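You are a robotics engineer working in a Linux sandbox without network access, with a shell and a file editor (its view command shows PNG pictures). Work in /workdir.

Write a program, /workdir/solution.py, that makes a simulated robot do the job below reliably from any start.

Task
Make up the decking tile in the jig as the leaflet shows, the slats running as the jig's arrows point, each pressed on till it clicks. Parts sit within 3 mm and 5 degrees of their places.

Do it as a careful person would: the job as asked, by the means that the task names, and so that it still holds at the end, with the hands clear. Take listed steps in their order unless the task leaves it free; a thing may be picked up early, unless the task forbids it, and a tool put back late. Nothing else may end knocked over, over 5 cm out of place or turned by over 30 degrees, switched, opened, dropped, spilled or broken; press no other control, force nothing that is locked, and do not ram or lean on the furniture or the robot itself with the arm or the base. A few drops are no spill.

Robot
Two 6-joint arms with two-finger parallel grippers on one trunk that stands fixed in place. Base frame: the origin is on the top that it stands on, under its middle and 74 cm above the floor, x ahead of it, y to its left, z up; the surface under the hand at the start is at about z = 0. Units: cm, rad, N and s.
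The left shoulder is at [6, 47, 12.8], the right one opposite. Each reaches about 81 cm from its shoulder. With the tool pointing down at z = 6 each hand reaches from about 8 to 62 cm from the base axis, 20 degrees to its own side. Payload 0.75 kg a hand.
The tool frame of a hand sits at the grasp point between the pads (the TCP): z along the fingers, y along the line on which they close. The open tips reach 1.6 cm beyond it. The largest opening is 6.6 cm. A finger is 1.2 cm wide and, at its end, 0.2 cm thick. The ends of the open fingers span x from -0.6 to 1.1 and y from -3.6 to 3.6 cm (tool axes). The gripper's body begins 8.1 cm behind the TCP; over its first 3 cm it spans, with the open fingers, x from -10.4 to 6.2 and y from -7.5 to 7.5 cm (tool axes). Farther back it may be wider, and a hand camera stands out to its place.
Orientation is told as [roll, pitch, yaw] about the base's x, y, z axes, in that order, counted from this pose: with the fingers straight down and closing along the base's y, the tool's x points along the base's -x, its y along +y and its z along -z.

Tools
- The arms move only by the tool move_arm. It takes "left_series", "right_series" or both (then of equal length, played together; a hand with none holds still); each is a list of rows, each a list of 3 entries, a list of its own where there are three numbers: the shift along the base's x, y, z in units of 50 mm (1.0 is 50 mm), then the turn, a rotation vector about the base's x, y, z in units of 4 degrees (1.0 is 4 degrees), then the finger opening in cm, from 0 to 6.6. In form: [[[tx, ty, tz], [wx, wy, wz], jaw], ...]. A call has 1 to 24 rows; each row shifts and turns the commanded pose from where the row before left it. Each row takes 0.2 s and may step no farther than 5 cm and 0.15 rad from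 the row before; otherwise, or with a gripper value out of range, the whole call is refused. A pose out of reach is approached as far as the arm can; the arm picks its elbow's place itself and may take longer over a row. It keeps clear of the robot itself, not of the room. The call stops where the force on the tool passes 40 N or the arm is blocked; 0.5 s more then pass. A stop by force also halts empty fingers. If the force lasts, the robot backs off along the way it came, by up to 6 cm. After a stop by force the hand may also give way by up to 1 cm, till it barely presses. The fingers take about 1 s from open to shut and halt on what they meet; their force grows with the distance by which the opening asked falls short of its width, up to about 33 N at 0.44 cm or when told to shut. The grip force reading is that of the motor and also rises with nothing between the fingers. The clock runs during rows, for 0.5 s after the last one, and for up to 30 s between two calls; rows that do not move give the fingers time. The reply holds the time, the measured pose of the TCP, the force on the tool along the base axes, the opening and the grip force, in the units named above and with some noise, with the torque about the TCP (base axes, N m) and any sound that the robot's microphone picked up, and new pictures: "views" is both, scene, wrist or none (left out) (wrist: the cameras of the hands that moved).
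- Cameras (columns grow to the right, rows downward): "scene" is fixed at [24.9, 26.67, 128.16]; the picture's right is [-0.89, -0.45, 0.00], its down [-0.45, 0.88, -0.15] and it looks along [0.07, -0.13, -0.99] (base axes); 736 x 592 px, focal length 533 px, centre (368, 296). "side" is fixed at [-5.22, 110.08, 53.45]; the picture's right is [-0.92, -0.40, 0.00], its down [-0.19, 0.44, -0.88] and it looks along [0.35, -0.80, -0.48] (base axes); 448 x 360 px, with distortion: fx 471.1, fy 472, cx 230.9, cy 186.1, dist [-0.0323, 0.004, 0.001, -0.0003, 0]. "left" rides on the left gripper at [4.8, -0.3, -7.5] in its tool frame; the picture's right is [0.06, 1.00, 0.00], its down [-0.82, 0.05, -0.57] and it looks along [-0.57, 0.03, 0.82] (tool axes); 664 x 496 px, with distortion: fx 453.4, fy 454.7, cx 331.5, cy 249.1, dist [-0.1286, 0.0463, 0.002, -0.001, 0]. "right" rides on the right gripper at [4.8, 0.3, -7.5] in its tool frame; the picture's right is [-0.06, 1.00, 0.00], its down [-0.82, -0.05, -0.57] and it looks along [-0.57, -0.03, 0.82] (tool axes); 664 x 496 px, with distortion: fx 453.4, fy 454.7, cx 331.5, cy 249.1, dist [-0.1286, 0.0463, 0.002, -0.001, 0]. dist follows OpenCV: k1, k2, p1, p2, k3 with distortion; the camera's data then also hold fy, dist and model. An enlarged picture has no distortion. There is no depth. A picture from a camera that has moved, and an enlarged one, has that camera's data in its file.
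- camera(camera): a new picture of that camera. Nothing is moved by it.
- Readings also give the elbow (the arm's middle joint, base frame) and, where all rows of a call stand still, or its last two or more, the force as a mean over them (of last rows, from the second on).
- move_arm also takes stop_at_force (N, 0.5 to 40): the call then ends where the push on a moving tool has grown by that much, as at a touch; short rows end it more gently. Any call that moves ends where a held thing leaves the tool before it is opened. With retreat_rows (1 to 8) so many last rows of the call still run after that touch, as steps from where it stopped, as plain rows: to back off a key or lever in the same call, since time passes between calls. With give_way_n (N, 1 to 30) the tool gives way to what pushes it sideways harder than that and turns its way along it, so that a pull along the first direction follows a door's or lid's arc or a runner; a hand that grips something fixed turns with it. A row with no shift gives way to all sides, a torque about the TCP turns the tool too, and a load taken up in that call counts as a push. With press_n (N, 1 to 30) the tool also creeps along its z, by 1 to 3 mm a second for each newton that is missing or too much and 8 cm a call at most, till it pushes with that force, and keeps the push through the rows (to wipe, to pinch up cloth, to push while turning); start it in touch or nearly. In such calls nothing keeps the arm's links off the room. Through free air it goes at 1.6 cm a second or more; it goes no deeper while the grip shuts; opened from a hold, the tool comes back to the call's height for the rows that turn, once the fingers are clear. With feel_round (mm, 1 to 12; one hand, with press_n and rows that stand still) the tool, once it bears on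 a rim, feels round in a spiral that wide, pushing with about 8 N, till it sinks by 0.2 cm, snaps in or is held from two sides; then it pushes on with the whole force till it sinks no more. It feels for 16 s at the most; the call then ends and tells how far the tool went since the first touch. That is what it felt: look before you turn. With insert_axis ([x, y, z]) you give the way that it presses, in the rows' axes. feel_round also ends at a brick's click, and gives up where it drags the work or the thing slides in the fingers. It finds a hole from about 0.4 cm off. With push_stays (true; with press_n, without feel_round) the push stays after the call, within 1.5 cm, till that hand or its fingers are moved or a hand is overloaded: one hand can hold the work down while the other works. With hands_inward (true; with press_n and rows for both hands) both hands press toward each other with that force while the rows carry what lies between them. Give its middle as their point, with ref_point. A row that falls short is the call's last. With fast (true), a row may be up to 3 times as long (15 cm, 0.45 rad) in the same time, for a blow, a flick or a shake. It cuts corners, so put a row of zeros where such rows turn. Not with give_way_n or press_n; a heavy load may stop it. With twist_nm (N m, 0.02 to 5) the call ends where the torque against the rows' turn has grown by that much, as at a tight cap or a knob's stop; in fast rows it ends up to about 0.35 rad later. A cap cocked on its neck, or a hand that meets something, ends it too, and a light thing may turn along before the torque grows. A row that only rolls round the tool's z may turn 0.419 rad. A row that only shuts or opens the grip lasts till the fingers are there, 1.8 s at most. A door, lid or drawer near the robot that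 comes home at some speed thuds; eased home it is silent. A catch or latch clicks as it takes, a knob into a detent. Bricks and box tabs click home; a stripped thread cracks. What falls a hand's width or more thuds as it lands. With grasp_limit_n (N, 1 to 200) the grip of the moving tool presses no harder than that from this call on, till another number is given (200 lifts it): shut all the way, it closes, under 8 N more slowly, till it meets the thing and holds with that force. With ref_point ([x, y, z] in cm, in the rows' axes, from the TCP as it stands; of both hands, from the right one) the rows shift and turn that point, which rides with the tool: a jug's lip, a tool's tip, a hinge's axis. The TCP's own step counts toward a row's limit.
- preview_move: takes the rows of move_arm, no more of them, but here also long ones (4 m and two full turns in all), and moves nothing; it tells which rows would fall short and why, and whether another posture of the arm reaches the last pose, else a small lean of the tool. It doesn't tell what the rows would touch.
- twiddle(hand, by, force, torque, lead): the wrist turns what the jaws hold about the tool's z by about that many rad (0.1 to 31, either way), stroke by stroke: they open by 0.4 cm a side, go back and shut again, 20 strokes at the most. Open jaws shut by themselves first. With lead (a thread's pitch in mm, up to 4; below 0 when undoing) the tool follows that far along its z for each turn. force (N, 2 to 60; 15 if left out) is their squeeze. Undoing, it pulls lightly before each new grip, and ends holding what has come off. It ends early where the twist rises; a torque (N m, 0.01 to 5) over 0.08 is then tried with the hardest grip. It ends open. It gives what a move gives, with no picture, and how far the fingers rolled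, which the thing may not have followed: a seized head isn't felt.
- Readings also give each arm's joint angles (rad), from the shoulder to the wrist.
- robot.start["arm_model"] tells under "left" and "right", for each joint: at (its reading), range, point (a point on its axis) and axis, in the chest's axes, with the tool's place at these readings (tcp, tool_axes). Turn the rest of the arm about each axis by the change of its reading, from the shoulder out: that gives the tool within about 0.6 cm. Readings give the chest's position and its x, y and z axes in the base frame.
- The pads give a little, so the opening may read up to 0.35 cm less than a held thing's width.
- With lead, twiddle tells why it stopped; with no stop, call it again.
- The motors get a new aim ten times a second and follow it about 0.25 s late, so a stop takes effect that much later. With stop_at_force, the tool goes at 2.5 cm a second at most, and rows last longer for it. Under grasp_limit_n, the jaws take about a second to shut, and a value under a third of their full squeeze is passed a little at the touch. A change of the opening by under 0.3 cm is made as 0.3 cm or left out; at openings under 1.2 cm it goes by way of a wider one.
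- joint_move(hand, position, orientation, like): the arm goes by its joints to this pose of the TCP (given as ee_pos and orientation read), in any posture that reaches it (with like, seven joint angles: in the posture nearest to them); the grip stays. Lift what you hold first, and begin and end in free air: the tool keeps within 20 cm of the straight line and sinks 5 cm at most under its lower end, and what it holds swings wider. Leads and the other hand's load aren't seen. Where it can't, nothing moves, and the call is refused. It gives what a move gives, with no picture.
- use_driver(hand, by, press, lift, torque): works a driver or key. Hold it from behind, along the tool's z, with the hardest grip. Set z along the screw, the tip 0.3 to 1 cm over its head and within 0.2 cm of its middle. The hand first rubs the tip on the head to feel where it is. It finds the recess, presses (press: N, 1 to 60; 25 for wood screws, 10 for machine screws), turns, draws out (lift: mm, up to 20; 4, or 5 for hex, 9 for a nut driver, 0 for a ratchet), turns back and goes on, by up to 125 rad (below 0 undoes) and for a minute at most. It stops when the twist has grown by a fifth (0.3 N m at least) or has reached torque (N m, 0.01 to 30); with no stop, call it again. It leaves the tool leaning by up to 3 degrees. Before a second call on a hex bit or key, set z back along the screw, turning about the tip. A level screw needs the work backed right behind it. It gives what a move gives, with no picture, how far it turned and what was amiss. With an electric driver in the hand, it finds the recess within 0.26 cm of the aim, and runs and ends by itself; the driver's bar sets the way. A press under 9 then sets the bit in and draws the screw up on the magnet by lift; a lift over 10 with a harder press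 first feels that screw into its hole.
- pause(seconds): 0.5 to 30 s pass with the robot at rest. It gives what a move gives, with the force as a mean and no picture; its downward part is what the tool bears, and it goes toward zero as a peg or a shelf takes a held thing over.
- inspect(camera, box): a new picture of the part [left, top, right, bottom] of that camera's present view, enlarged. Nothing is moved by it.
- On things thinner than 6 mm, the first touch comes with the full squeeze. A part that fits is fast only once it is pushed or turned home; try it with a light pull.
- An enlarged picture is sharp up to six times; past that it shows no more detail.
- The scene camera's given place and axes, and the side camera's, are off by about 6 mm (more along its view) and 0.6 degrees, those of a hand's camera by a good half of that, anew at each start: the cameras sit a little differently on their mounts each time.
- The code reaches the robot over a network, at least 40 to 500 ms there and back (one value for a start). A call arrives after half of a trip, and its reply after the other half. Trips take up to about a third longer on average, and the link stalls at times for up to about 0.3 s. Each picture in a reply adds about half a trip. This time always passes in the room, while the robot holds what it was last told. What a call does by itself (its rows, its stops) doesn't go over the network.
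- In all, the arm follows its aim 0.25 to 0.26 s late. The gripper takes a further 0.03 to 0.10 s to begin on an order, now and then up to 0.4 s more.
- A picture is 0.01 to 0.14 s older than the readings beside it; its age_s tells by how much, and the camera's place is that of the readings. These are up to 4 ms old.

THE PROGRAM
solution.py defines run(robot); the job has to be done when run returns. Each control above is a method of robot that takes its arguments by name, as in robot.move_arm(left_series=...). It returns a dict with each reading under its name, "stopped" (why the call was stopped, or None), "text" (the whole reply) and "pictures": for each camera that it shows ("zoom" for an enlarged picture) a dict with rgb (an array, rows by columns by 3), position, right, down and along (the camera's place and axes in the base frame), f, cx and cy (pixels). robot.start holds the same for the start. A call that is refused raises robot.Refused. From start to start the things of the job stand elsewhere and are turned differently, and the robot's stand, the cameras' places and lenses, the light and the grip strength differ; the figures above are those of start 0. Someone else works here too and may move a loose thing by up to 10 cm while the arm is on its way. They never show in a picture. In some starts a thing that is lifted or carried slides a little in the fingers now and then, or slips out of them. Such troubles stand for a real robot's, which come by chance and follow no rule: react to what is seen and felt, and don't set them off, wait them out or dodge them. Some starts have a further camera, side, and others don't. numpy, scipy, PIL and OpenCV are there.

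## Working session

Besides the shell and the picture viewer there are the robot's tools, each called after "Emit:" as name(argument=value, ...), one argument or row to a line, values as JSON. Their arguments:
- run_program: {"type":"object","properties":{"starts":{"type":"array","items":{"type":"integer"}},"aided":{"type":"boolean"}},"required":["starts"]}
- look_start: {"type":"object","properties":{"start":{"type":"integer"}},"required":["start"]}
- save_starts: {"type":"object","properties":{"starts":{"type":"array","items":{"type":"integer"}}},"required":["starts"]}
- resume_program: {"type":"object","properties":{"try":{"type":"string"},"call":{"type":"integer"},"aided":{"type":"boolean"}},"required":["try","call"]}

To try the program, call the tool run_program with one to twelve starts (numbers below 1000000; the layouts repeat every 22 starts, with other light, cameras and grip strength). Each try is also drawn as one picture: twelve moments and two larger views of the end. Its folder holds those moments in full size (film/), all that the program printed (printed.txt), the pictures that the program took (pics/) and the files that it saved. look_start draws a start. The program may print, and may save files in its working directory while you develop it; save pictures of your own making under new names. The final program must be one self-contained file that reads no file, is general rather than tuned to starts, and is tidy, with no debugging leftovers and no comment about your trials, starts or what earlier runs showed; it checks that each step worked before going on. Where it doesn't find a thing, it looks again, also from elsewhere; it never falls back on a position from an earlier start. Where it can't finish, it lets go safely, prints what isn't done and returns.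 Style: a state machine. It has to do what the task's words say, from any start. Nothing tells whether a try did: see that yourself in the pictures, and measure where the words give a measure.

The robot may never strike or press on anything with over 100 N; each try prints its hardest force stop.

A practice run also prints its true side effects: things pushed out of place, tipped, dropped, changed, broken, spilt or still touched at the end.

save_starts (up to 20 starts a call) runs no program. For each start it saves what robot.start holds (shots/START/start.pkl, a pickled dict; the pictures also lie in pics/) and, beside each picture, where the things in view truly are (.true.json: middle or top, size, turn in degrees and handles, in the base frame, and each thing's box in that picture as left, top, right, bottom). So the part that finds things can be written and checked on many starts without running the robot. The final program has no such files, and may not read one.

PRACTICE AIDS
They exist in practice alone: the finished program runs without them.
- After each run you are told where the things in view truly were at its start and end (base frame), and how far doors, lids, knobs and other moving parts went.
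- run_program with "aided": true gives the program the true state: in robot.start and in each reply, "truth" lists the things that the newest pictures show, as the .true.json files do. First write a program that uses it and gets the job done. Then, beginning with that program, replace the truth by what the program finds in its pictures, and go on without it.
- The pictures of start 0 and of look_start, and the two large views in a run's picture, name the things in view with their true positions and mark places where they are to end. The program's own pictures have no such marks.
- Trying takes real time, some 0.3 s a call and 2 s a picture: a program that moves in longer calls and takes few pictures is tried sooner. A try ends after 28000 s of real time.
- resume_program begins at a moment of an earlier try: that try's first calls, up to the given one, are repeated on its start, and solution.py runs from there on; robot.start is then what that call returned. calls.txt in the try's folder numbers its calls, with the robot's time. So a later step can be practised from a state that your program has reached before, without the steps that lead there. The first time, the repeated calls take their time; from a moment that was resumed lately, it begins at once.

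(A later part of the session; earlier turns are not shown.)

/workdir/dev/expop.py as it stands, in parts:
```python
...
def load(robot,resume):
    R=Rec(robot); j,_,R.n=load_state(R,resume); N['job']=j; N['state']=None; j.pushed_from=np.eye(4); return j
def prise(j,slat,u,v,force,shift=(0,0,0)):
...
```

View /workdir/tmp/a.png

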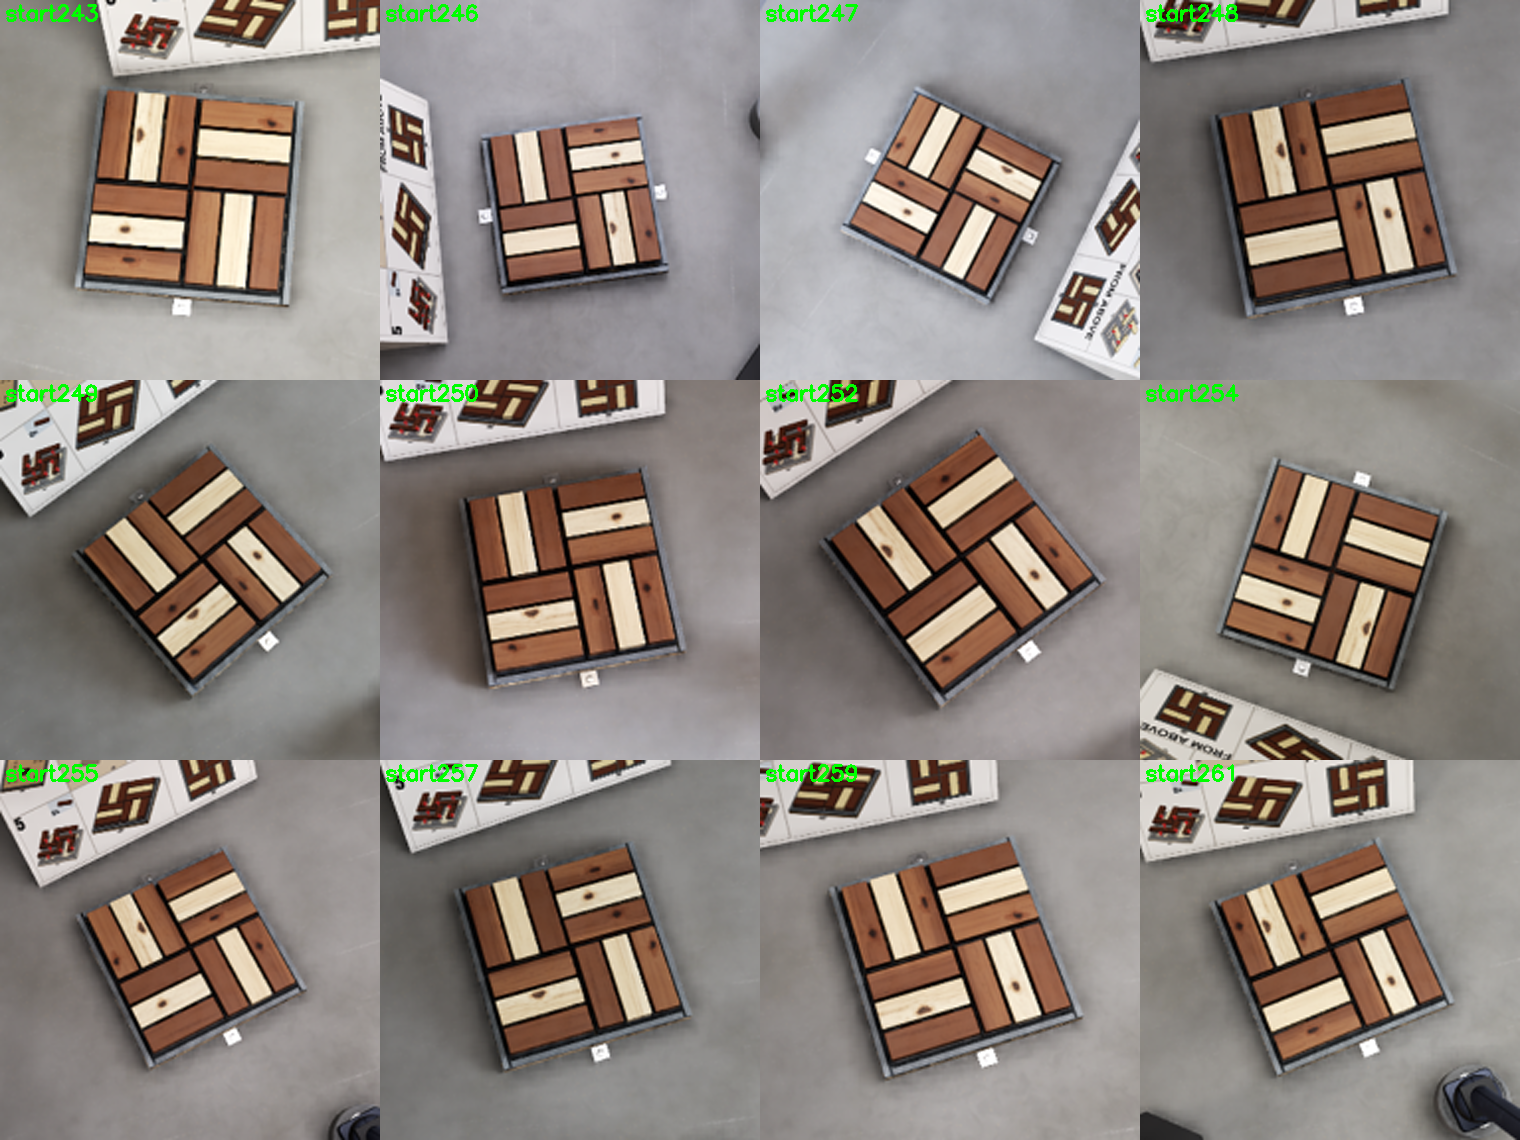

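```bash
cd /workdir && cat src/80_job.py
```

```text
# ---------------------------------------------------------------- the job

State = enum.Enum('State', 'FIND_JIG CALIBRATE SURVEY SEARCH PLAN PUSH APPROACH GRIP CARRY SET_DOWN PUT_BACK '
                           'SEAT CHECK PRESS SNUG_UP FIRM_UP FINISH DONE')
PICTURE = dict(rest=2, views='wrist')  # ends a move with a picture taken at rest


def backed_off(tool, height):
    """The tool drawn back along its fingers till they are that much higher, unless they lie flat."""
    return tool @ frame(origin=(0, 0, height / min(tool[2, 2], -0.7)))


def listed(counts):
    return ', '.join(f'{name} ({count} x)' for name, count in counts.items())


class Job:
    """A state machine: each state is a method that does one step, checks it and returns the next state."""

    MOST_MOVES = 80

    def __init__(self, robot):
        self.robot, self.world = robot, World(robot)
        self.moves = self.searches = self.stuck = self.refusals = 0
        self.trouble, self.mishaps = '', collections.Counter()
        self.arm = self.part = self.place = self.places = self.planner = None
        self.turn = self.number = self.spot = None
        self.pushed_from = np.eye(4)

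    def step(self, state):
        try:
            return getattr(self, state.name.lower())()
        except self.robot.Refused as refusal:
            self.refusals += 1
            self.trouble = f'the robot refused a call ({refusal})'
            for arm in self.world.arms:
                arm.restart()
            if self.refusals > 6:
                return self.report()
            if self.world.having('held'):
                return State.PUT_BACK
            return State.SURVEY if self.refusals < 4 and self.moves else State.FINISH

    # ---- what the states share

    def move(self, arm, target, margin=1.5, **options):
        """Take the tool to the target over what is in the way."""
        hull = [BODY_HULL, finger_hull(max(arm.jaw, arm.opening))]
        hull += [apply(part.state, part.kind.underside) for part in self.world.having('held') if part.holder is arm]
        stations = self.world.terrain(margin).route(arm, target, np.vstack(hull))
        return stations is not None and arm.travel(stations, **options)

    def park(self):
        """Take both hands to the sides, out of the scene camera's view."""
        for arm in self.world.arms:
            waist = np.sign(arm.chain.shoulder[1]) * np.radians(60)
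            home = hand_pose((*(arm.chain.shoulder + 21 * rot_z(waist)[:, 0])[:2], 22), waist)
            for _ in range(3):
                if apart(arm.tool(), home) < 5 or self.move(arm, home):
                    break
                arm.line(backed_off(arm.tool(), 5))

    def use(self, arm):
        if arm is not self.arm:
            self.park()
        self.arm = arm

    def make_planner(self, terrain):
        return Planner(terrain, self.world.arms, self.part.kind, self.places)

    def give_up(self, trouble):
        self.trouble = trouble
        return State.FINISH

    def blame_grip(self):
        self.part.surcharge[self.world.arms.index(self.arm), self.number] += 0.8
        self.part.surcharge += 0.25

    def blame_place(self):
        self.mishaps[f'a {self.part.kind.name} did not go into its place'] += 1
        self.place.surcharge[self.world.arms.index(self.arm)] += 0.4

    def lost(self):
        """The part isn't where it should be: look for it."""
        self.part.lose()
        self.searches = 0
        return State.SURVEY

    def holding(self):
        return abs(self.arm.opening - self.part.kind.width + 0.1) < 0.5

    def dropped(self):
        self.mishaps[f'a {self.part.kind.name} slipped out of the fingers'] += 1
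        self.part.lose()
        self.arm.line(raised(self.arm.tool(), 2))
        return self.lost()

    def look_at_held(self, view):
        """Check how the part sits in the fingers. A small difference is left to the earlier measure."""
        world, part = self.world, self.part
        saved, before = world.belief.save(), part.state
        pivot = np.r_[0, 0, 0, part.state[1, :3]]  # a part that slides sinks, and turns about the line of the grip
        world.belief.loosen(part.index, spread(0.06, 0.55, 0.015, 0.012) + 0.04 ** 2 * np.outer(pivot, pivot))
        seen = world.fit(view, self.arm, [part], 0.5)
        slide = np.abs(difference(before, part.state))
        if not seen or (slide[:3].max() < 0.2 and slide[3:].max() < 0.03):
            world.belief.restore(saved)
            world.belief.loosen(part.index, spread(0.02, 0.02, 0.004, 0.003))
            world.fit(view, self.arm, [part], 0.5, seek=False)
        return seen

    def look_at_work(self, view):
        world = self.world
        return world.fit(view, self.arm, [world.jig] + world.having('seated'), 0.4)

    def line_up(self, height, slack):
        """Bring the held part exactly over its place. Returns whether it is still held."""
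        if self.holding():
            view = self.arm.view()
            self.look_at_held(view)
            self.look_at_work(view)
            self.arm.settle(raised(self.goal(), height), self.part.state,
                            slack * np.array((0.08, 0.08, 0.15, 0.02, 0.015, 0.012)), 4)
        return self.holding()

    def lower(self, height, **options):
        self.arm.line(raised(self.goal(), height) @ inverse(self.part.state), step=0.7, touching=True, **options)

    def ease_in(self):
        """Put the held mat down on the jig's floor, feeling for the way in if it catches, and centre it there."""
        def height():
            return self.part.pose[2, 3] - self.goal()[2, 3]

        self.lower(0.9)
        self.arm.push_down(4, 5)
        if height() > 0.5:
            self.arm.push_down(8, 3, feel_round=4)
        bottomed = height() < 0.2
        self.arm.follow([self.arm.q], touching=True)
        if not bottomed and height() > 0.5:
            return False
        centred = shifted(self.part.pose, (self.goal() - self.part.pose)[:3, 3] * (1, 1, 0))
        self.arm.settle(raised(centred, 0.05), self.part.state, (0.08, 0.08, 0.2, 0.03, 0.03, 0.015), 3)
        return True

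    def goal(self):
        return self.spot if self.place is None else self.place.pose @ self.turn

    def let_go(self, **options):
        """Open the fingers and draw them back; the part is taken to lie where it was held."""
        pose = self.part.pose
        self.arm.grip(self.part.kind.opening)
        self.part.lies(pose, False)
        self.arm.line(backed_off(self.arm.tool(), 3.2), **options)

    def gripping_pose(self):
        """Where the tool takes hold of the part. One that lies on other things is gripped as deep as they allow."""
        part, kind = self.part, self.part.kind
        if not part.perched:
            return part.pose @ self.turn @ kind.grips[self.number]
        tool = levelled(part.pose @ level(0, 0, 1), part.pose[2, 3]) @ self.turn @ kind.grips[self.number]
        terrain = self.world.terrain(without=[part])
        room = min(terrain.gap(terrain.tight, tool, finger_hull(opening, (0, 0.5, 1, 2)))
                   for opening in (kind.opening, kind.width + 0.4))
        return raised(tool, max(min(kind.tip_height, 0.15) - room, 0.1 - kind.tip_height))

    def squared(self):
        """The pose of the part once the closing fingers have set it square between them."""
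        tool, grip = self.arm.tool(), self.turn @ self.part.kind.grips[self.number]
        held = inverse(tool) @ self.part.pose
        middle = apply(held, apply(grip, TIP))
        turn = rotation(np.cross(held[:3, :3] @ grip[:3, 1], (0, 1, 0)))
        return tool @ frame(turn, middle * (1, 0, 1)) @ shifted(held, -middle)

    def presser(self, slat):
        """The arm to press on the middle of a slat at this pose, and the pose of its tool just over it."""
        top, terrain = apply(slat, (0, 0, SLAT[2] + 0.9)), self.world.terrain()
        angles = list(itertools.product(np.arange(16) * np.pi / 8, np.radians((20, 10, 0, -10, -20, -30, -40))))
        tools = np.array([hand_over(top, yaw, pitch) for yaw, pitch in angles])
        cost = np.array([terrain.strain(arm, tools, 4) + 2 * np.square(angles)[:, 1] + 3 * (arm is not self.arm)
                         + 0.05 * np.abs(arm.chain.joints(tools) - arm.q).sum(1) for arm in self.world.arms])
        side, way = np.unravel_index(cost.argmin(), cost.shape)
        return self.world.arms[side], tools[way]

    def press_on(self, place, forces):
        """Press on the slat in this place with the fingertips. Returns whether it has clicked."""
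        arm, tool = self.presser(place.pose)
        if not self.arm.clicked:
            self.use(arm)
            arm.jaw, arm.clicked = 1.5, False
        for force in forces:
            if self.arm.clicked or not self.move(arm, raised(tool, 1)):
                break
            arm.line(raised(tool, -0.5), touching=True)
            arm.push_down(force, 10)
            arm.line(raised(tool, 3), step=1.3)
        clicked, self.arm.clicked = self.arm.clicked, False
        return clicked

    def accept(self, place):
        """The part lies in this place: a slat is still to be pressed on."""
        self.place = place
        if place.base is not self.world.jig:
            return State.PRESS
        self.world.fill(place, self.part)
        return State.SURVEY

    # ---- the states

    def find_jig(self):
        world = self.world
        for _ in range(3):
            self.park()
            view = world.scene()
            world.find_leaflet(view)
            if world.find_fixture(view, world.camera, world.jig, JIG_FLOOR, TABLE, np.radians(np.arange(-45, 45, 5))):
                arrows = world.read_arrows(view, world.camera)
                if arrows:
                    world.lay_out(arrows)
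                    return State.CALIBRATE
        return self.give_up('the jig and its arrows were not found')

    def calibrate(self):
        """Look at the jig from several sides, to learn where the hands and the cameras truly are."""
        world = self.world
        world.jig.put(world.jig.pose, spread(1.4, 0.04, 0.002, 0.015))
        fingers = Body(world.belief, None, np.eye(4), FIXED)
        for arm in world.arms:
            tools = world.terrain(3.5).viewpoints(arm, world.jig.pose[:3, 3], (22, 30))
            taken, good, fingers_seen = [], 0, False
            while tools and good < 5 and len(taken) < 9:
                joints = arm.chain.joints(np.array(tools)) * (2, 2, 2, 1, 1, 0.5)
                novelty = [min((np.linalg.norm(q - other) for other in taken), default=0) for q in joints]
                taken.append(joints[np.argmax(novelty)])
                if not self.move(arm, tools.pop(np.argmax(novelty)), 3.5, **PICTURE):
                    continue
                view = arm.view()
                if not fingers_seen:
                    masks, view.masks = view.masks, view.masks[:0]
                    fingers.shape, fingers.holder = finger_shape(arm.opening), arm
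                    fingers_seen = world.fit(view, arm, [fingers], 0.6)
                    view.masks = masks
                good += world.fit(view, arm, [world.jig], 0.6) > 0
            self.park()
            if good < 2:
                return self.give_up(f'the {arm.side} hand camera does not make out the jig')
        world.jig.put(world.jig.pose, FIXED)
        world.camera.put(world.camera.pose, spread(0.6, 1.0, 0.011, 0.011))
        world.fit(world.scene(), world.camera, [world.jig], 0.5)
        world.camera.put(world.camera.pose, FIXED)
        return State.SURVEY

    def survey(self):
        world = self.world
        if not world.places:
            return State.SNUG_UP
        self.park()
        view = world.scene()
        world.tidy = world.tidy or view
        world.find_leaflet(view)
        world.confirm(view)
        if world.having('lost'):
            world.discover(view, world.camera, TABLE)
        for part in world.having('lost'):
            if part.tone is not None:
                world.discover_fallen(view, part)
        in_the_way = any(part.perched for part in world.having('loose'))
        return State.SEARCH if world.having('lost') and not self.searches and not in_the_way else State.PLAN

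    def search(self):
        """Look for lost parts with the hands' cameras, first where they were last."""
        world = self.world
        self.searches += 1
        world.refuted = []
        points = [np.array([x, y, 0.0]) for x in (8, 35, 60) for y in (-56, -28, 0, 28, 56)]
        points.sort(key=lambda point: np.linalg.norm(point - world.having('lost')[0].pose[:3, 3]))
        for point in [world.having('lost')[0].pose[:3, 3]] + points:
            arm = min(world.arms, key=lambda arm: np.linalg.norm(arm.chain.shoulder - point))
            self.use(arm)
            arm.jaw = FULL_OPEN
            tools = world.terrain().viewpoints(arm, point, (34, 40))
            if tools and self.move(arm, tools[0], **PICTURE):
                x, y, _ = point
                world.discover(arm.view(), arm, (x - 20, x + 20, y - 20, y + 20), 0.25)
            if not world.having('lost'):
                break
        self.park()
        return State.PLAN

    def plan(self):
        """Choose the part, the arm and the grip for the next step of the leaflet."""
        world = self.world
        self.moves += 1
        if self.moves > self.MOST_MOVES:
            return self.give_up('too many attempts failed')
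        kind = min((place.kind for place in world.places), key=KINDS.index)
        self.places = [place for place in world.places if place.kind is kind]
        parts = [part for part in world.having('loose') if part.kind.upright is kind]
        if not parts:
            return State.SEARCH if self.searches < 2 else self.give_up(f'a {kind.name} was not found')
        parts = [part for part in parts if part.perched or part.kind is not kind][:1] or parts
        self.part = parts[0]
        self.planner = self.make_planner(world.terrain())
        picks = [self.planner.pick(part.pose, part.surcharge, not part.perched) for part in parts]
        choice = np.argmin([pick[0] - 3 * part.strayed for part, pick in zip(parts, picks)])  # a stray may stick up
        self.part, (cost, arm, self.turn, self.number) = parts[choice], picks[choice]
        if not np.isfinite(cost) or self.part.surcharge.min() > 0.9:
            return State.PUSH
        self.use(arm)
        return State.APPROACH

    def push(self):
        """Push a part that can't be gripped toward where it can."""
        world, part = self.world, self.part
        part.surcharge *= 0
        self.stuck = self.stuck + 1 if part.coincides(self.pushed_from, 0.4) else 0
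        self.pushed_from = part.pose
        if self.stuck > 9:
            return self.give_up(f'a {part.kind.name} is out of reach')
        pusher = Pusher(self.make_planner(world.terrain(without=[part])), world.terrain(), part.pose)
        stroke = pusher.stroke(np.random.default_rng(self.moves))
        if not stroke:
            return State.SURVEY
        arm, start, end = stroke
        self.use(arm)
        arm.jaw = 0.0
        if self.move(arm, raised(start, Planner.LIFT)):
            arm.line(raised(start, 0.3), touching=True)
            arm.settle(start, np.eye(4), (0.25, 0.25, 0.2, 0.04, 0.04, 0.04), 2)
            if arm.tool()[2, 3] - start[2, 3] < 1.1:  # the fingers have come down beside the part
                arm.line(raised(end, -0.25), step=0.6, touching=True, rest=1)
            back = (start - end)[:3, 3]
            arm.line(raised(shifted(arm.tool(), 0.7 * back / np.linalg.norm(back)), Planner.LIFT))
        return self.lost()

    def approach(self):
        """Bring the open hand over the part and look at it."""
        arm, part, world = self.arm, self.part, self.world
        planned, expected, tool = part.kind, part.pose, self.gripping_pose()
        arm.jaw = part.kind.opening
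        height = 2.8
        if part.perched or part.strayed:  # it may stick up; after a failure, look from another height too
            height = 8 if part.surcharge.any() and self.moves % 2 else 5
        if not self.move(arm, backed_off(tool, height / -tool[2, 2]), **PICTURE):
            self.blame_grip()
            return State.SURVEY
        view = arm.view()
        if part.perched:
            self.look_at_work(view)
        seen = world.examine(view, arm, part)
        if part.kind is not planned:
            return State.PLAN
        if not seen or any(other.coincides(part.pose, 1.5) and abs(other.pose[2, 3] - part.pose[2, 3]) < 0.9
                           for other in world.having('seated', 'clicked') if other.kind is part.kind):
            world.refuted.append(expected)
            self.blame_grip()
            return self.lost()
        place = world.place_under(part)
        return self.accept(place) if place and not part.pressed else State.GRIP

    def grip(self):
        arm, part, kind = self.arm, self.part, self.part.kind
        tool = self.gripping_pose()
        arm.line(backed_off(tool, 2.2))
        down = arm.line(backed_off(tool, 0.15), step=0.7, touching=True)
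        if down and arm.tool()[2, 3] - tool[2, 3] < 0.75:
            arm.settle(tool, np.eye(4), (0.3, 0.15, 0.07, 0.025, 0.025, 0.03), 3)
            arm.grip(0, grasp_limit_n=kind.squeeze, views='wrist')
        part.pressed = False
        if not down or arm.jaw or not self.holding():
            self.blame_grip()
            arm.grip(kind.opening)
            arm.line(backed_off(arm.tool(), 3))
            return State.PLAN if part.perched else self.lost()
        part.put(self.squared(), PERCHED / 4 if part.perched else FIXED)
        self.world.belief.loosen(part.index, spread(0.1, 0.02, 0.005, 0.03))
        self.world.fit(arm.view(), arm, [part], 0.5)
        part.status = 'held'
        part.put(inverse(arm.tool()) @ part.pose, spread(0.06, 0.04, 0.015, 0.008), arm)
        arm.line(raised(arm.tool(), Planner.LIFT), step=1.4)
        return State.CARRY

    def carry(self):
        """Take the part over its place, or over a free spot from which it can be passed on."""
        arm, part = self.arm, self.part
        grip = inverse(part.state)
        for number, pose in self.planner.deliver(arm, grip, part.pose, part.kind.awkward[self.number]):
            arrived = self.holding() and self.move(arm, raised(pose, part.kind.hover) @ grip, **PICTURE)
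            if not self.holding():
                return self.dropped()
            if arrived and (number is None or part.kind is not part.kind.upright):
                self.place, self.spot = None, pose
                return State.SET_DOWN
            if arrived:
                self.place, self.turn = self.places[number], inverse(self.planner.goals[number]) @ pose
                return State.SEAT
        self.blame_grip()
        return State.PUT_BACK

    def set_down(self):
        arm, part = self.arm, self.part
        self.look_at_held(arm.view())
        self.lower(0.1, rest=1)
        if not self.holding():
            return self.dropped()
        self.let_go()
        if lean(self.spot) > 0.1:  # it has tipped over
            return self.lost()
        part.lies(levelled(part.pose, 0), False)
        return State.SURVEY

    def put_back(self):
        """Put the held part down on whatever is under it."""
        arm, part, terrain = self.arm, self.part, self.world.terrain()
        arm.line(raised(arm.tool(), 0.1 - terrain.gap(terrain.tight, part.pose, part.kind.underside)), touching=True)
        self.let_go()
        return self.lost()

    def seat(self):
        """Line the part up over its place by the hand's camera, lower it and let go."""
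        kind = self.part.kind
        self.world.forget_play()
        self.arm.clicked = False
        if not self.line_up(kind.hover, 2.5):
            return self.dropped()
        for _ in range(3):
            self.lower(kind.ready, **PICTURE)
            if not self.line_up(kind.ready, 1):
                return self.dropped()
            if kind is not MAT or self.ease_in():
                break
        self.let_go(**PICTURE)
        return State.CHECK

    def check(self):
        """See whether the part lies in its place; if not, it is taken up again."""
        arm, part, world = self.arm, self.part, self.world
        view = arm.view()
        self.look_at_work(view)
        seen = world.refit(view, arm, part, raised(self.goal(), 0.15), spread(0.25, 0.35, 0.05, 0.035), 0.5)
        if seen and world.place_under(part) is self.place:
            return self.accept(self.place)
        self.blame_place()
        part.perched = True
        return State.PLAN

    def press(self):
        """Press the slat on till it clicks; if it doesn't, it is taken up again."""
        if not self.press_on(self.place, (26, 30, 30)):
            self.blame_place()
            self.part.perched = self.part.pressed = True
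            return State.PLAN
        self.world.fill(self.place, self.part)
        return State.SURVEY

    def snug_up(self):
        """Pressing shifts the mats within their play: stroke each one lightly back against the jig's walls."""
        for slat in self.world.having('clicked'):
            if slat.kind is PALE:
                outward = (slat.pose - self.world.jig.pose)[:3, 3] * (1, 1, 0) / MAT_CENTRE
                arm, tool = self.presser(shifted(slat.pose, -0.4 * outward))
                self.use(arm)
                arm.jaw = 0.0
                if self.move(arm, raised(tool, 1)):
                    arm.line(raised(tool, -0.5), touching=True)
                    arm.push_down(5, 5)
                    for way in ((0, 0.3, 0), (0.3, -0.2, 0)):  # toward one wall, then along it
                        arm.push_down(5, 6, way * outward)
                    arm.line(raised(shifted(arm.tool(), 0.5 * outward), 3), step=1.3)
        return State.FIRM_UP

    def firm_up(self):
        """Press once more on the slats near which something was heard to come loose."""
        pops = [pop for arm in self.world.arms for pop in arm.pops]
        for part in self.world.having('clicked'):
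            if any(apart(part.pose, pop) < 10 for pop in pops):
                self.press_on(part.place, (28,))
        return State.FINISH

    def finish(self):
        self.park()
        return self.report()

    def report(self):
        missing = collections.Counter(part.kind.name for part in self.world.having('lost', 'loose', 'held'))
        if missing:
            print(f'Not done, since {self.trouble}. Still to be fitted: {listed(missing)}.')
        else:
            print('The tile is made up, and every slat has clicked.')
        if self.mishaps:
            print(f'On the way: {listed(self.mishaps)}.')
        return State.DONE


def run(robot):
    job, state = Job(robot), State.FIND_JIG
    while state is not State.DONE:
        state = job.step(state)
```

```bash
cd /workdir && cat src/50_arm.py
```

```text
# ---------------------------------------------------------------- the arms

STILL = np.zeros(3), np.zeros(3)  # a row that neither shifts nor turns
WAIST_RANGE = -1.335, 1.125  # how far the trunk lets an arm turn inward and outward


class Chain:
    """Kinematics of one arm: waist, shoulder, elbow, forearm roll, wrist pitch, wrist roll."""

    def __init__(self, model, chest):
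        points = np.array(model['point'])
        upper = points[3] - points[1]
        self.shoulder = np.array(chest) + points[1]
        self.upper = np.linalg.norm(upper)
        self.fore = np.linalg.norm(points[5] - points[3])
        self.hand = np.linalg.norm(model['tcp'] - points[5])
        forward = np.cross(model['axis'][1], (0, 0, 1))
        self.crook = np.arctan2(upper @ forward, upper[2]) - model['at'][1]
        self.low, self.high = np.array(model['range'])[[0, 1, 3, 4, 5, 6]].T
        self.low[4] = 0.12  # a wrist that gets straight flips over
        self.low[0], self.high[0] = sorted(np.sign(self.shoulder[1]) * np.array(WAIST_RANGE))

    def links(self, q):
        """The places of the elbow and the wrist, and the tool's axes."""
        waist = rot_z(q[0])
        elbow = self.shoulder + self.upper * (waist @ rot_y(q[1] + self.crook))[:, 2]
        forearm = waist @ rot_y(q[1] + q[2])
        return elbow, elbow + self.fore * forearm[:, 2], forearm @ rot_z(q[3]) @ rot_y(q[4]) @ rot_z(q[5])

    def forward(self, q):
        _, wrist, axes = self.links(q)
        return frame(axes, wrist + self.hand * axes[:, 2])

    def wrist(self, T):
        """The wrist's place from the shoulder, for one pose of the tool or many."""
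        return T[..., :3, 3] - self.hand * T[..., :3, 2] - self.shoulder

    def joints(self, T):
        x, y, z = np.moveaxis(self.wrist(T), -1, 0)
        a, b = self.upper, self.fore
        d = np.clip(np.sqrt(x * x + y * y + z * z), 1, a + b - 1e-6)
        waist, dip = np.arctan2(y, x), np.arctan2(np.hypot(x, y), z)
        upper = dip - np.arccos((a * a + d * d - b * b) / (2 * a * d)) - self.crook
        fore = dip + np.arccos((b * b + d * d - a * a) / (2 * b * d))
        c, s, cf, sf = np.cos(waist), np.sin(waist), np.cos(fore), np.sin(fore)
        forearm = np.stack([c * cf, s * cf, -sf, -s, c, 0 * c, c * sf, s * sf, cf], -1)
        M = forearm.reshape(*d.shape, 3, 3) @ T[..., :3, :3]
        return np.stack([waist, upper, fore - upper, np.arctan2(M[..., 1, 2], M[..., 0, 2]),
                         np.arccos(np.clip(M[..., 2, 2], -1, 1)), np.arctan2(M[..., 2, 1], -M[..., 2, 0])], -1)

    def margins(self, T):
        """What is left of the reach (cm), of the joints' ranges (rad) and between forearm and mast (cm)."""
        wrist, q = self.wrist(T), self.joints(T)
        flat = wrist[..., :2]
        along = np.clip(flat @ -self.shoulder[:2] / np.square(flat).sum(-1), 0, 1)
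        return (self.upper + self.fore - np.linalg.norm(wrist, axis=-1),
                (np.minimum(q - self.low, self.high - q) * (4, 8, 1, 1, 1, 1)).min(-1),
                np.linalg.norm(self.shoulder[:2] + along[..., None] * flat, axis=-1) - 8)

    def load(self, q):
        """In proportion to the weight that shoulder, elbow and wrist bear, about 1 when stretched."""
        elbow, wrist, axes = self.links(q)
        out = np.array([np.cos(q[0]), np.sin(q[0]), 0])
        a, b, c = (elbow - self.shoulder) @ out, (wrist - elbow) @ out, 9 * axes[:, 2] @ out
        return np.array([0, (2.2 * a + 1.5 * b + 0.9 * c) / 100, (1.5 * b + 0.9 * c) / 50, 0, c / 10, 0])


class Arm:
    """One arm with its camera. Its state is what the readings miss: joint offsets, the joints'
    bending under load, a passing error of the tool's pose, and the camera's seat."""

    OFFSET, BEND, SLACK, MOUNT = slice(0, 6), slice(6, 12), slice(12, 18), slice(18, 24)
    SLACK_COV = spread(0.06, 0.06, 0.003, 0.003)
    JERK = np.array([1.5, 2.0, 2.5, 1.5, 1.7, 1.5]) * 1e-3  # scatter of a joint that breaks loose

    def __init__(self, robot, side, belief):
        self.robot, self.side, self.belief = robot, side, belief
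        self.chain = Chain(robot.start['arm_model'][side], robot.start['chest position'])
        self.read(robot.start)
        self.seat = inverse(self.chain.forward(self.q)) @ View(robot.start['pictures'][side]).given_pose
        self.state = np.zeros(24)
        doubt = np.r_[0.012, 0.012, 0.018, 0.04, 0.04, 0.04, 0, 0.008, 0.01, 0, 0.012, 0,
                      np.sqrt(np.diag(self.SLACK_COV)), [0.3] * 3, [0.006] * 3]
        self.index = belief.enrol(self, np.diag(doubt ** 2))
        self.restart()
        self.aim = self.aim_for(self.q)
        self.jaw = FULL_OPEN
        self.looked_from = self.q
        self.clicked = False  # set by the sound of a click
        self.pops = []  # where the tool was when something was heard to come loose

    def correct(self, step):
        self.state = self.state + step

    def read(self, reply):
        roll, pitch, yaw = reply[self.side + '_orientation']
        pose = frame(rot_z(yaw) @ rot_y(pitch) @ rot_x(roll) @ DOWN, reply[self.side + '_ee_pos'])
        self.q = self.chain.joints(pose)
        self.opening = reply[self.side + '_grip_width']
        self.reply = reply

    def error(self, q):
        return self.state[self.OFFSET] + self.state[self.BEND] * self.chain.load(q)

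    def tool(self, q=None):
        """The tool's true pose at these readings."""
        q = self.q if q is None else q
        return nudge(self.chain.forward(q + self.error(q)), self.state[self.SLACK])

    def camera(self):
        return self.tool() @ nudge(self.seat, self.state[self.MOUNT])

    def solids(self):
        """Boxes round the links."""
        elbow, wrist, _ = self.chain.links(self.q)
        ends = [self.chain.shoulder * (1, 1, 0), self.chain.shoulder, elbow, wrist, self.tool()[:3, 3]]
        solids = []
        for a, b, half in zip(ends, ends[1:], (9, 7, 6, 9)):
            axes = np.linalg.svd((b - a)[None])[2].T
            length = np.linalg.norm(b - a) / 2 + 3
            solids.append(move_solids(frame(axes, (a + b) / 2), box(-length, length, -half, half, -half, half)))
        return np.array(solids)

    def joints(self, T):
        """The readings at which the tool is truly at T."""
        q = self.chain.joints(T @ inverse(nudge(np.eye(4), self.state[self.SLACK])))
        return q - self.error(q)

    def send(self, rows, **options):
        """Play rows of (shift, turn); those beyond one call's length go first, without the options."""
        series = [[list(shift / 5), list(np.degrees(turn) / 4), self.jaw] for shift, turn in rows]
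        short = False
        while series and not short:
            count = (len(series) - 1) % 24 + 1
            batch, series = series[:count], series[count:]
            self.read(self.robot.move_arm(**{self.side + '_series': batch}, **({} if series else options)))
            sounds = ' '.join(line for line in self.reply['text'].splitlines() if line.startswith('heard'))
            self.clicked |= 'snap' in sounds
            self.pops += [self.tool()] * ('pop' in sounds)
            short = bool(self.reply['stopped']) or 'out of reach' in self.reply['text']
        if short:
            self.restart()
        return not short

    def restart(self):
        """The robot has changed the commanded pose itself: count on from where the arm is."""
        self.lead, self.goal, self.aim = np.zeros(6), self.q, self.q

    def aim_for(self, q):
        """The command that brings the joints to q: it makes up for their sag and their friction."""
        load = self.chain.load(q)[1]
        sag = np.array([0, 2 + 20 * load, 8, 0, 2, 0])
        friction = np.array([2, 1.5 + 15 * load, 7, 3, 4, 2.5])
        return q + (friction * self.lead - sag) * 1e-3

    def follow(self, path, rest=0, touching=False, **options):
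        """Go through these readings, one per row.

        A move that ends in free air also tells how far the joints trail their aim.
        """
        rows = []
        for q in path:
            self.lead = np.where(np.abs(q - self.goal) > 2e-4, np.sign(q - self.goal), self.lead)
            aim = self.aim_for(q)
            A, B = self.chain.forward(self.aim), self.chain.forward(aim)
            shift, turn = B[:3, 3] - A[:3, 3], rotation_vector(B[:3, :3] @ A[:3, :3].T)
            parts = int(max(np.linalg.norm(shift) / 4.9, np.linalg.norm(turn) / 0.148)) + 1
            rows += [(shift / parts, turn / parts)] * parts
            self.aim, self.goal = aim, q
        done = self.send(rows + [STILL] * rest, **options)
        if done and not touching:
            self.aim, self.goal = self.aim_for(self.q), self.q
        if self.jaw and 'left the tool' in (self.reply['stopped'] or ''):  # as it should: it was let go
            reached = np.linalg.norm(np.array(path) - self.q, axis=1).argmin()
            return self.follow(path[reached:], rest, touching, **options)
        return done

    def rows_between(self, a, b, step):
        """Readings from a to b, straight in joint space, at most step apart."""
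        poses = [self.chain.forward(a + (b - a) * t) for t in np.linspace(0, 1, 5)]
        moves = np.array([difference(A, B) for A, B in zip(poses, poses[1:])])
        count = 4 * max(np.linalg.norm(moves[:, :3], axis=1).max() / step,
                        np.linalg.norm(moves[:, 3:], axis=1).max() / 0.125)
        return [a + (b - a) * t for t in np.linspace(0, 1, int(count) + 2)[1:]]

    def travel(self, stations, step=3.5, **options):
        path, before = [], self.q
        for q in stations:
            path += self.rows_between(before, q, step)
            before = q
        return self.follow(path, **options)

    def line(self, T, step=1.0, **options):
        """Take the tool straight to T."""
        start = self.tool()
        move = difference(start, T)
        count = int(max(np.linalg.norm(move[:3]) / step, np.linalg.norm(move[3:]) / 0.1)) + 1
        return self.follow([self.joints(nudge(start, move * k / count)) for k in range(1, count + 1)],
                           **options)

    def settle(self, T, part, tolerance, tries=6):
        """Bring a frame that rides on the tool (part) to T, within the six tolerances.

        Joints stick and then jump, so each correction uses only those that promise a gain.
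        """
        for attempt in range(tries + 1):
            miss = difference(T, self.tool() @ part) / tolerance
            if np.abs(miss).max() < 1 or attempt == tries:
                break
            rates = np.array([difference(T, self.tool(self.q + 1e-4 * axis) @ part) / tolerance - miss
                              for axis in np.eye(6)]).T / 1e-4
            options = []
            for used in itertools.product((False, True), repeat=6):
                if any(used):
                    A = rates * used
                    step = -np.linalg.solve(A.T @ A + 100 * np.eye(6), A.T @ miss)
                    cost = np.square(miss + A @ step).sum() + np.square(A * self.JERK).sum()
                    options.append((cost, step))
            if not self.follow([self.q + min(options, key=lambda option: option[0])[1]]):
                break
        return np.abs(miss).max()

    def grip(self, opening, **options):
        self.jaw = float(np.clip(opening, 0, FULL_OPEN))
        return self.send([STILL], **options)

    def push_down(self, force, rows, shift=STILL[0], **options):
        """Go down till the tool bears with this force, and keep that up for so many rows of this shift."""
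        self.send([(shift, STILL[1])] * rows, press_n=force, insert_axis=[0, 0, -1], **options)
        self.restart()

    def view(self):
        """The picture that came with the last move, or else a new one."""
        if self.side not in self.reply['pictures']:
            self.grip(self.jaw, views='wrist')
        view = View(self.reply['pictures'].pop(self.side))
        view.masks = move_solids(inverse(self.camera()) @ self.tool(), finger_solids(self.opening))
        keep = np.exp(-np.linalg.norm((self.q - self.looked_from) * (2, 2, 2, 1, 1, 0.5)) - 0.02)
        self.state[self.SLACK] *= keep
        self.belief.fade(self.index[self.SLACK], keep)
        self.belief.loosen(self.index[self.SLACK], (1 - keep ** 2) * self.SLACK_COV)
        self.looked_from = self.q
        return view
```

```bash
cd /workdir && cat > solution.py <<'E'
import sys; sys.path.insert(0,'/workdir/dev')
import expop
def run(robot): expop.run(robot,'/workdir/runs/045_start129/ck490S.pkl')
E
ls runs/045_start129/ck490S.pkl; tail -5 runs/045_start129/calls.txt; cat dev/hooks.py | head -80
```

```text
runs/045_start129/ck490S.pkl
512 1278.4 s move_arm
513 1280.3 s move_arm
514 1281.6 s move_arm
515 1284.6 s move_arm
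516 1290.1 s move_arm
"""development wrapper: logs to log.txt, overlays ovNNN.jpg, checkpoints ckCALL.pkl (before SURVEY/PLAN)"""
import os; os.environ['OMP_NUM_THREADS']=os.environ['OPENBLAS_NUM_THREADS']='1'
import lib, traceback
from lib import *
cv2.setNumThreads(1)
LOG=open('log.txt','w'); N={'ov':0,'call':0}
def log(*a): print(*a,file=LOG,flush=True)
class Rec:
    def __init__(s,robot,n=0): s._r=robot; s.n=n; s.start=robot.start; s.Refused=robot.Refused; s.last={}
    def __getattr__(s,name):
        f=getattr(s._r,name)
        def call(**k):
            t=time.time(); r=f(**k); s.n+=1; s.last=r; N['call']+=time.time()-t
            odd=[l for l in r.get('text','').splitlines() if l.startswith('heard') or 'reach' in l or 'went since' in l]
            if odd or r.get('stopped'): log('    #%d'%s.n,(r.get('stopped') or '').replace('; the commanded pose is now the measured one',''),*odd)
            tr=r.get('truth'); tr=tr['things'] if isinstance(tr,dict) else tr or []
            if 'job' in N and len(N['job'].world.having('seated'))==5:
                for t in tr:
                    if t['name']=='tile mat' and t['centre'][2]>2:
                        c=np.array(t['centre'][:2]); J=N['job'].world.jig.pose[:2,3]; key=tuple(np.sign(c-J).astype(int).tolist()); old=N.setdefault('mats',{}).get(key)
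                        if old is not None and (old!=c).any():
                            j=N['job']; pl=j.place
                            where='' if pl is None or pl.base is j.world.jig else '%s %s at %s'%(j.arm.side,j.part.kind.name,fmt(pl.pose[:2,3]-J))
                            log('    MATS',N['state'].name,'jaw',j.arm.jaw,key,fmt(10*(c-old)),'->',fmt(c),where)
                        N['mats'][key]=c
            return r
        return call
def name(w,b): return b.kind.name.split()[0]+str(w.parts.index(b))+('' if b.kind is b.kind.upright else 'BACK' if b.kind is b.kind.upright.on_back else 'SIDE') if b in w.parts else 'jig' if b is w.jig else 'leaf' if b is w.leaflet else 'fing'
_fit=lib.fit
def fit_(view,eye,bodies,others,seek):
    w=N['job'].world; T0=inverse(eye.camera())@bodies[0].pose
    r=_fit(view,eye,bodies,others,seek); d=mm(difference(T0,inverse(eye.camera())@bodies[0].pose))
    if (eye is not w.camera or r<.65) and not N.get('quiet'):
        N['ov']+=1; cv2.imwrite('ov%03d.jpg'%N['ov'],overlay(view,eye,bodies,others)[...,::-1])
        log('    ov%d #%d'%(N['ov'],w.robot.n),'scene' if eye is w.camera else '',name(w,bodies[0]),'' if seek else 'tight','%.2f'%r,fmt(d))
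    return r
lib.fit=fit_
_settle=Arm.settle
def settle(s,T,part,tol,*a):
    n=s.robot.n; m=_settle(s,T,part,tol,*a); log('    settle %.1f in %d'%(m,s.robot.n-n),fmt(mm(difference(T,s.tool()@part)))); return m
Arm.settle=settle
_grip=Arm.grip
def grip(s,o,**k):
    j=N['job']
    if j.part is not None and j.part.status=='held' and o>0: log('    release at',inhand(j),truly(j),'F',s.reply[s.side+'_wrist_force'],'held',s.opening,*(['mat',fmt(mm(difference(j.place.base.place.pose,j.place.base.pose))[[0,1,5]])] if j.place and j.place.base is not j.world.jig else []))
    r=_grip(s,o,**k); log('    grip',o,'->',s.opening); return r
Arm.grip=grip
_push=Arm.push_down
def push(s,*a,**k):
    j=N['job']; r=_push(s,*a,**k)
    if N['state'] is State.SNUG_UP: log('    snug',s.side,pitch(s.tool()),fmt(10*(apply(s.tool(),TIP)-j.world.jig.pose[:3,3])),s.reply[s.side+'_wrist_force'])
    elif j.part.status=='held': log('    felt to',inhand(j),s.clicked)
    else: log('    pressed',a[0],fmt(10*apply(inverse(j.place.pose)@s.tool(),TIP)),s.reply[s.side+'_wrist_force'],s.clicked)
    return r
Arm.push_down=push
def inhand(j):
    if j.place is None and j.spot is None: return ''
    D=j.goal(); f=rot_z(heading(j.arm.tool()@frame(DOWN))); d=difference(D,j.part.pose); R=f.T@D[:3,:3]
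    return fmt(mm(np.r_[R@d[:3],R@d[3:]]))
def truly(j):
    e=true_error(j)
    return '' if e is None else 'TRUE'+fmt(e)
_line_up=Job.line_up
def line_up(s,h,slack):
    return _line_up(s,h,slack)
Job.line_up=line_up
_check=Job.check
def check(s):
    return _check(s)
Job.check=check
_gr=Job.grip
def jgrip(s):
    N['pick']=s.robot.n; return _gr(s)
Job.grip=jgrip
def keep(j,name,h): save_state(j.robot,(j,h),name)
_under=World.place_under
def under(s,part):
    r=_under(s,part)
    if N['state'] is State.CHECK: log('    lies',inhand(N['job']),truly(N['job']),'OK' if r else 'NOT')
    return r
```

Emit:
resume_program(
  try="045_start129",
  call=490,
  aided=true,
)

```text
start 129: the program crashed; ended at 1294 s after 20 calls; force stops 0; side effects: tile slat10 is still touched; picture: runs/051_start129/film.png
truly, at the start (base frame, cm): corner joiner middle [51.7, 37.6, 0.9], turned 0.0 degrees; tile mat middle [23.0, 54.7, 1.1], turned -139.0 degrees; tile mat middle [-0.5, 25.9, 1.1], turned 53.0 degrees; tile mat middle [25.8, 35.5, 1.1], turned -86.0 degrees; tile mat middle [48.9, 50.4, 1.1], turned 8.0 degrees; dark slat middle [3.2, -11.8, 0.9], turned -2.0 degrees; pale slat middle [19.1, -33.3, 0.9], turned -98.0 degrees; dark slat middle [25.2, -28.1, 0.9], turned -92.0 degrees; dark slat middle [61.5, -28.0, 0.9], turned 90.0 degrees; pale slat middle [36.0, -12.5, 0.9], turned -106.0 degrees; dark slat middle [-2.2, -23.6, 0.9], turned -75.0 degrees; dark slat middle [16.2, -10.7, 0.9], turned -74.0 degrees; pale slat middle [49.6, -22.4, 0.9], turned -2.0 degrees; dark slat middle [32.4, -29.0, 0.9], turned -99.0 degrees; dark slat middle [53.5, -32.2, 0.9], turned -92.0 degrees; pale slat middle [29.0, -10.5, 0.9], turned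 -88.0 degrees
truly, at the end (base frame, cm): corner joiner middle [27.6, 9.9, 1.8], turned 0.0 degrees; tile mat middle [21.4, 16.0, 2.5], turned -90.0 degrees; tile mat middle [21.3, 3.6, 2.5], turned 180.0 degrees; tile mat middle [33.8, 3.6, 2.5], turned -90.0 degrees; tile mat middle [33.9, 16.1, 2.5], turned 0.0 degrees; dark slat middle [33.9, 12.0, 3.8], turned 0.0 degrees; pale slat middle [33.9, 16.1, 3.8], turned -180.0 degrees; dark slat middle [21.3, 7.7, 3.8], turned -180.0 degrees; dark slat middle [17.3, 16.0, 3.8], turned 90.0 degrees; pale slat middle [21.3, 3.6, 3.8], turned -180.0 degrees; dark slat middle [33.9, 20.2, 3.8], turned 180.0 degrees; dark slat middle [29.7, 3.6, 3.8], turned -90.0 degrees; pale slat middle [21.4, 16.0, 3.8], turned 90.0 degrees; dark slat middle [21.3, -0.5, 3.8], turned -180.0 degrees; dark slat middle [37.9, 3.6, 3.8], turned 90.0 degrees; pale slat middle [33.8, 3.6, 3.8], turned 90.0 degrees
[('tile', [21.4, 16.0, 2.5], -90.0), ('tile', [21.3, 3.6, 2.5], -180.0), ('tile', [33.7, 3.6, 2.5], -90.0), ('tile', [33.9, 16.1, 2.5], 0.0)]
prise [30.3 3.8] 5.5 0 30 [0 0 0] pops 0
[('tile', [21.4, 16.0, 2.5], -90.0), ('tile', [21.3, 3.6, 2.5], -180.0), ('tile', [33.7, 3.6, 2.5], -90.0), ('tile', [33.9, 16.1, 2.5], 0.0)]
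prise [21.8 -0.5] 0 1.5 30 [0 0 0] pops 0
[('tile', [21.4, 16.0, 2.5], -90.0), ('tile', [21.3, 3.6, 2.5], 180.0), ('tile', [33.7, 3.6, 2.5], -90.0), ('tile', [33.9, 16.1, 2.5], 0.0)]
Traceback (most recent call last):
  File "solution.py", line 3, in run
    def run(robot): expop.run(robot,'/workdir/runs/045_start129/ck490S.pkl')
                    ~~~~~~~~~^^^^^^^^^^^^^^^^^^^^^^^^^^^^^^^^^^^^^^^^^^^^^^^
  File "/workdir/dev/expop.py", line 21, in run
    n=prise(j,slat,u,v,f,np.array(s)); j.park(); say(zs(j))
  File "/workdir/dev/expop.py", line 11, in prise
    j.move(arm,raised(tool,1)); arm.line(raised(tool,-.5),touching=True); arm.push_down(force,10)
                                                                          ~~~~~~~~~~~~~^^^^^^^^^^
  File "/workdir/dev/hooks.py", line 50, in push
    j=N['job']; r=_push(s,*a,**k)
                  ~~~~~^^^^^^^^^^
  File "/workdir/src/50_arm.py", line 230, in push_down
    self.send([(shift, STILL[1])] * rows, press_n=force, insert_axis=[0, 0, -1], **options)
    ~~~~~~~~~^^^^^^^^^^^^^^^^^^^^^^^^^^^^^^^^^^^^^^^^^^^^^^^^^^^^^^^^^^^^^^^^^^^^^^^^^^^^^^
  File "/workdir/src/50_arm.py", line 137, in send
    self.read(self.robot.move_arm(**{self.side + '_series': batch}, **({} if series else options)))
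              ~~~~~~~~~~~~~~~~~~~^^^^^^^^^^^^^^^^^^^^^^^^^^^^^^^^^^^^^^^^^^^^^^^^^^^^^^^^^^^^^^^^^
  File "/workdir/dev/hooks.py", line 24, in call
    log('    MATS',N['state'].name,'jaw',j.arm.jaw,key,fmt(10*(c-old)),'->',fmt(c),where)
                   ^^^^^^^^^^^^^^^
AttributeError: 'NoneType' object has no attribute 'name'
```

```bash
cd /workdir && sed -i "s/N\['state'\]=None/N['state']=State.FIRM_UP/" dev/expop.py && grep -n "N\['state'\]" dev/expop.py; grep -l -i "pop" runs/*/log.txt | head -30; grep -h -B6 -A3 "pop" runs/04*/log.txt | head -150
```

```text
8:    R=Rec(robot); j,_,R.n=load_state(R,resume); N['job']=j; N['state']=State.FIRM_UP; j.pushed_from=np.eye(4); return j
runs/020_start2/log.txt
runs/026_start19/log.txt
runs/051_start129/log.txt
```

Emit:
resume_program(
  try="045_start129",
  call=490,
  aided=true,
)

```text
start 129: the program ran to its end; ended at 1391 s after 58 calls; force stops 2, the hardest at 46 N; side effects: none; picture: runs/052_start129/film.png
truly, at the start (base frame, cm): corner joiner middle [51.7, 37.6, 0.9], turned 0.0 degrees; tile mat middle [23.0, 54.7, 1.1], turned -139.0 degrees; tile mat middle [-0.5, 25.9, 1.1], turned 53.0 degrees; tile mat middle [25.8, 35.5, 1.1], turned -86.0 degrees; tile mat middle [48.9, 50.4, 1.1], turned 8.0 degrees; dark slat middle [3.2, -11.8, 0.9], turned -2.0 degrees; pale slat middle [19.1, -33.3, 0.9], turned -98.0 degrees; dark slat middle [25.2, -28.1, 0.9], turned -92.0 degrees; dark slat middle [61.5, -28.0, 0.9], turned 90.0 degrees; pale slat middle [36.0, -12.5, 0.9], turned -106.0 degrees; dark slat middle [-2.2, -23.6, 0.9], turned -75.0 degrees; dark slat middle [16.2, -10.7, 0.9], turned -74.0 degrees; pale slat middle [49.6, -22.4, 0.9], turned -2.0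 degrees; dark slat middle [32.4, -29.0, 0.9], turned -99.0 degrees; dark slat middle [53.5, -32.2, 0.9], turned -92.0 degrees; pale slat middle [29.0, -10.5, 0.9], turned -88.0 degrees
truly, at the end (base frame, cm): tile mat middle [21.3, 16.2, 2.5], turned -89.0 degrees; tile mat middle [21.3, 3.6, 2.5], turned 180.0 degrees; tile mat middle [33.8, 3.6, 2.5], turned -90.0 degrees; tile mat middle [33.3, 15.5, 5.2], turned 12.0 degrees; dark slat middle [34.7, 11.8, 7.0], turned 12.0 degrees; pale slat middle [33.7, 15.8, 6.5], turned -168.0 degrees; dark slat middle [21.3, 7.7, 3.8], turned 180.0 degrees; dark slat middle [17.2, 16.1, 3.8], turned 91.0 degrees; pale slat middle [21.3, 3.6, 3.8], turned -180.0 degrees; dark slat middle [32.6, 19.7, 5.9], turned -168.0 degrees; dark slat middle [29.7, 3.6, 3.8], turned -90.0 degrees; pale slat middle [21.3, 16.2, 3.8], turned 91.0 degrees; dark slat middle [21.3, -0.5, 3.8], turned 180.0 degrees; dark slat middle [37.9, 3.6, 3.8], turned 90.0 degrees; pale slat middle [33.8, 3.6, 3.8], turned 90.0 degrees; dark slat middle [25.4, 16.2, 3.8], turned -89.0 degrees
[('tile', [21.4, 16.0, 2.5], -90.0), ('tile', [21.3, 3.6, 2.5], -180.0), ('tile', [33.7, 3.6, 2.5], -90.0), ('tile', [33.9, 16.1, 2.5], 0.0)]
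prise [30.3 3.8] 5.5 0 30 [0 0 0] pops 0
[('tile', [21.4, 16.0, 2.5], -90.0), ('tile', [21.3, 3.6, 2.5], -180.0), ('tile', [33.7, 3.6, 2.5], -90.0), ('tile', [33.9, 16.1, 2.5], 0.0)]
prise [21.8 -0.5] 0 1.5 30 [0 0 0] pops 0
[('tile', [21.4, 16.0, 2.5], -90.0), ('tile', [21.3, 3.6, 2.5], 180.0), ('tile', [33.7, 3.6, 2.5], -90.0), ('tile', [33.9, 16.1, 2.5], 0.0)]
prise [38.5 3.9] 5.5 1.5 30 [0 0 0] pops 0
[('tile', [21.4, 16.0, 2.5], -90.0), ('tile', [21.3, 3.6, 2.5], 180.0), ('tile', [33.8, 3.6, 2.5], -90.0), ('tile', [33.9, 16.1, 2.5], 0.0)]
prise [17.6 16.4] 0 0 25 [0.   0.15 0.  ] pops 0
[('tile', [21.4, 16.1, 2.5], -90.0), ('tile', [21.3, 3.6, 2.5], -180.0), ('tile', [33.8, 3.6, 2.5], -90.0), ('tile', [33.9, 16.1, 2.5], 0.0)]
prise [25.7 16.4] 0 2.05 30 [0 0 0] pops 0
[('tile', [21.4, 16.0, 2.5], -90.0), ('tile', [21.3, 3.6, 2.5], -180.0), ('tile', [33.8, 3.6, 2.5], -90.0), ('tile', [33.9, 16.1, 2.5], 0.0)]
prise [21.7 7.8] 5 2.05 20 [ 0.  -0.2  0. ] pops 0
[('tile', [21.4, 16.1, 2.5], -90.0), ('tile', [21.3, 3.7, 2.5], 180.0), ('tile', [33.8, 3.6, 2.5], -90.0), ('tile', [33.9, 16.1, 2.5], 0.0)]
prise [34.3 20.4] 6.25 0 30 [0 0 0] pops 0
[('tile', [21.3, 16.2, 2.5], -89.0), ('tile', [21.3, 3.6, 2.5], 180.0), ('tile', [33.8, 3.6, 2.5], -90.0), ('tile', [33.3, 15.5, 5.2], 12.0), ('dark', [34.7, 11.8, 7.0], 12.0), ('pale', [33.7, 15.8, 6.5], -168.0), ('dark', [32.6, 19.7, 5.9], -168.0)]
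```

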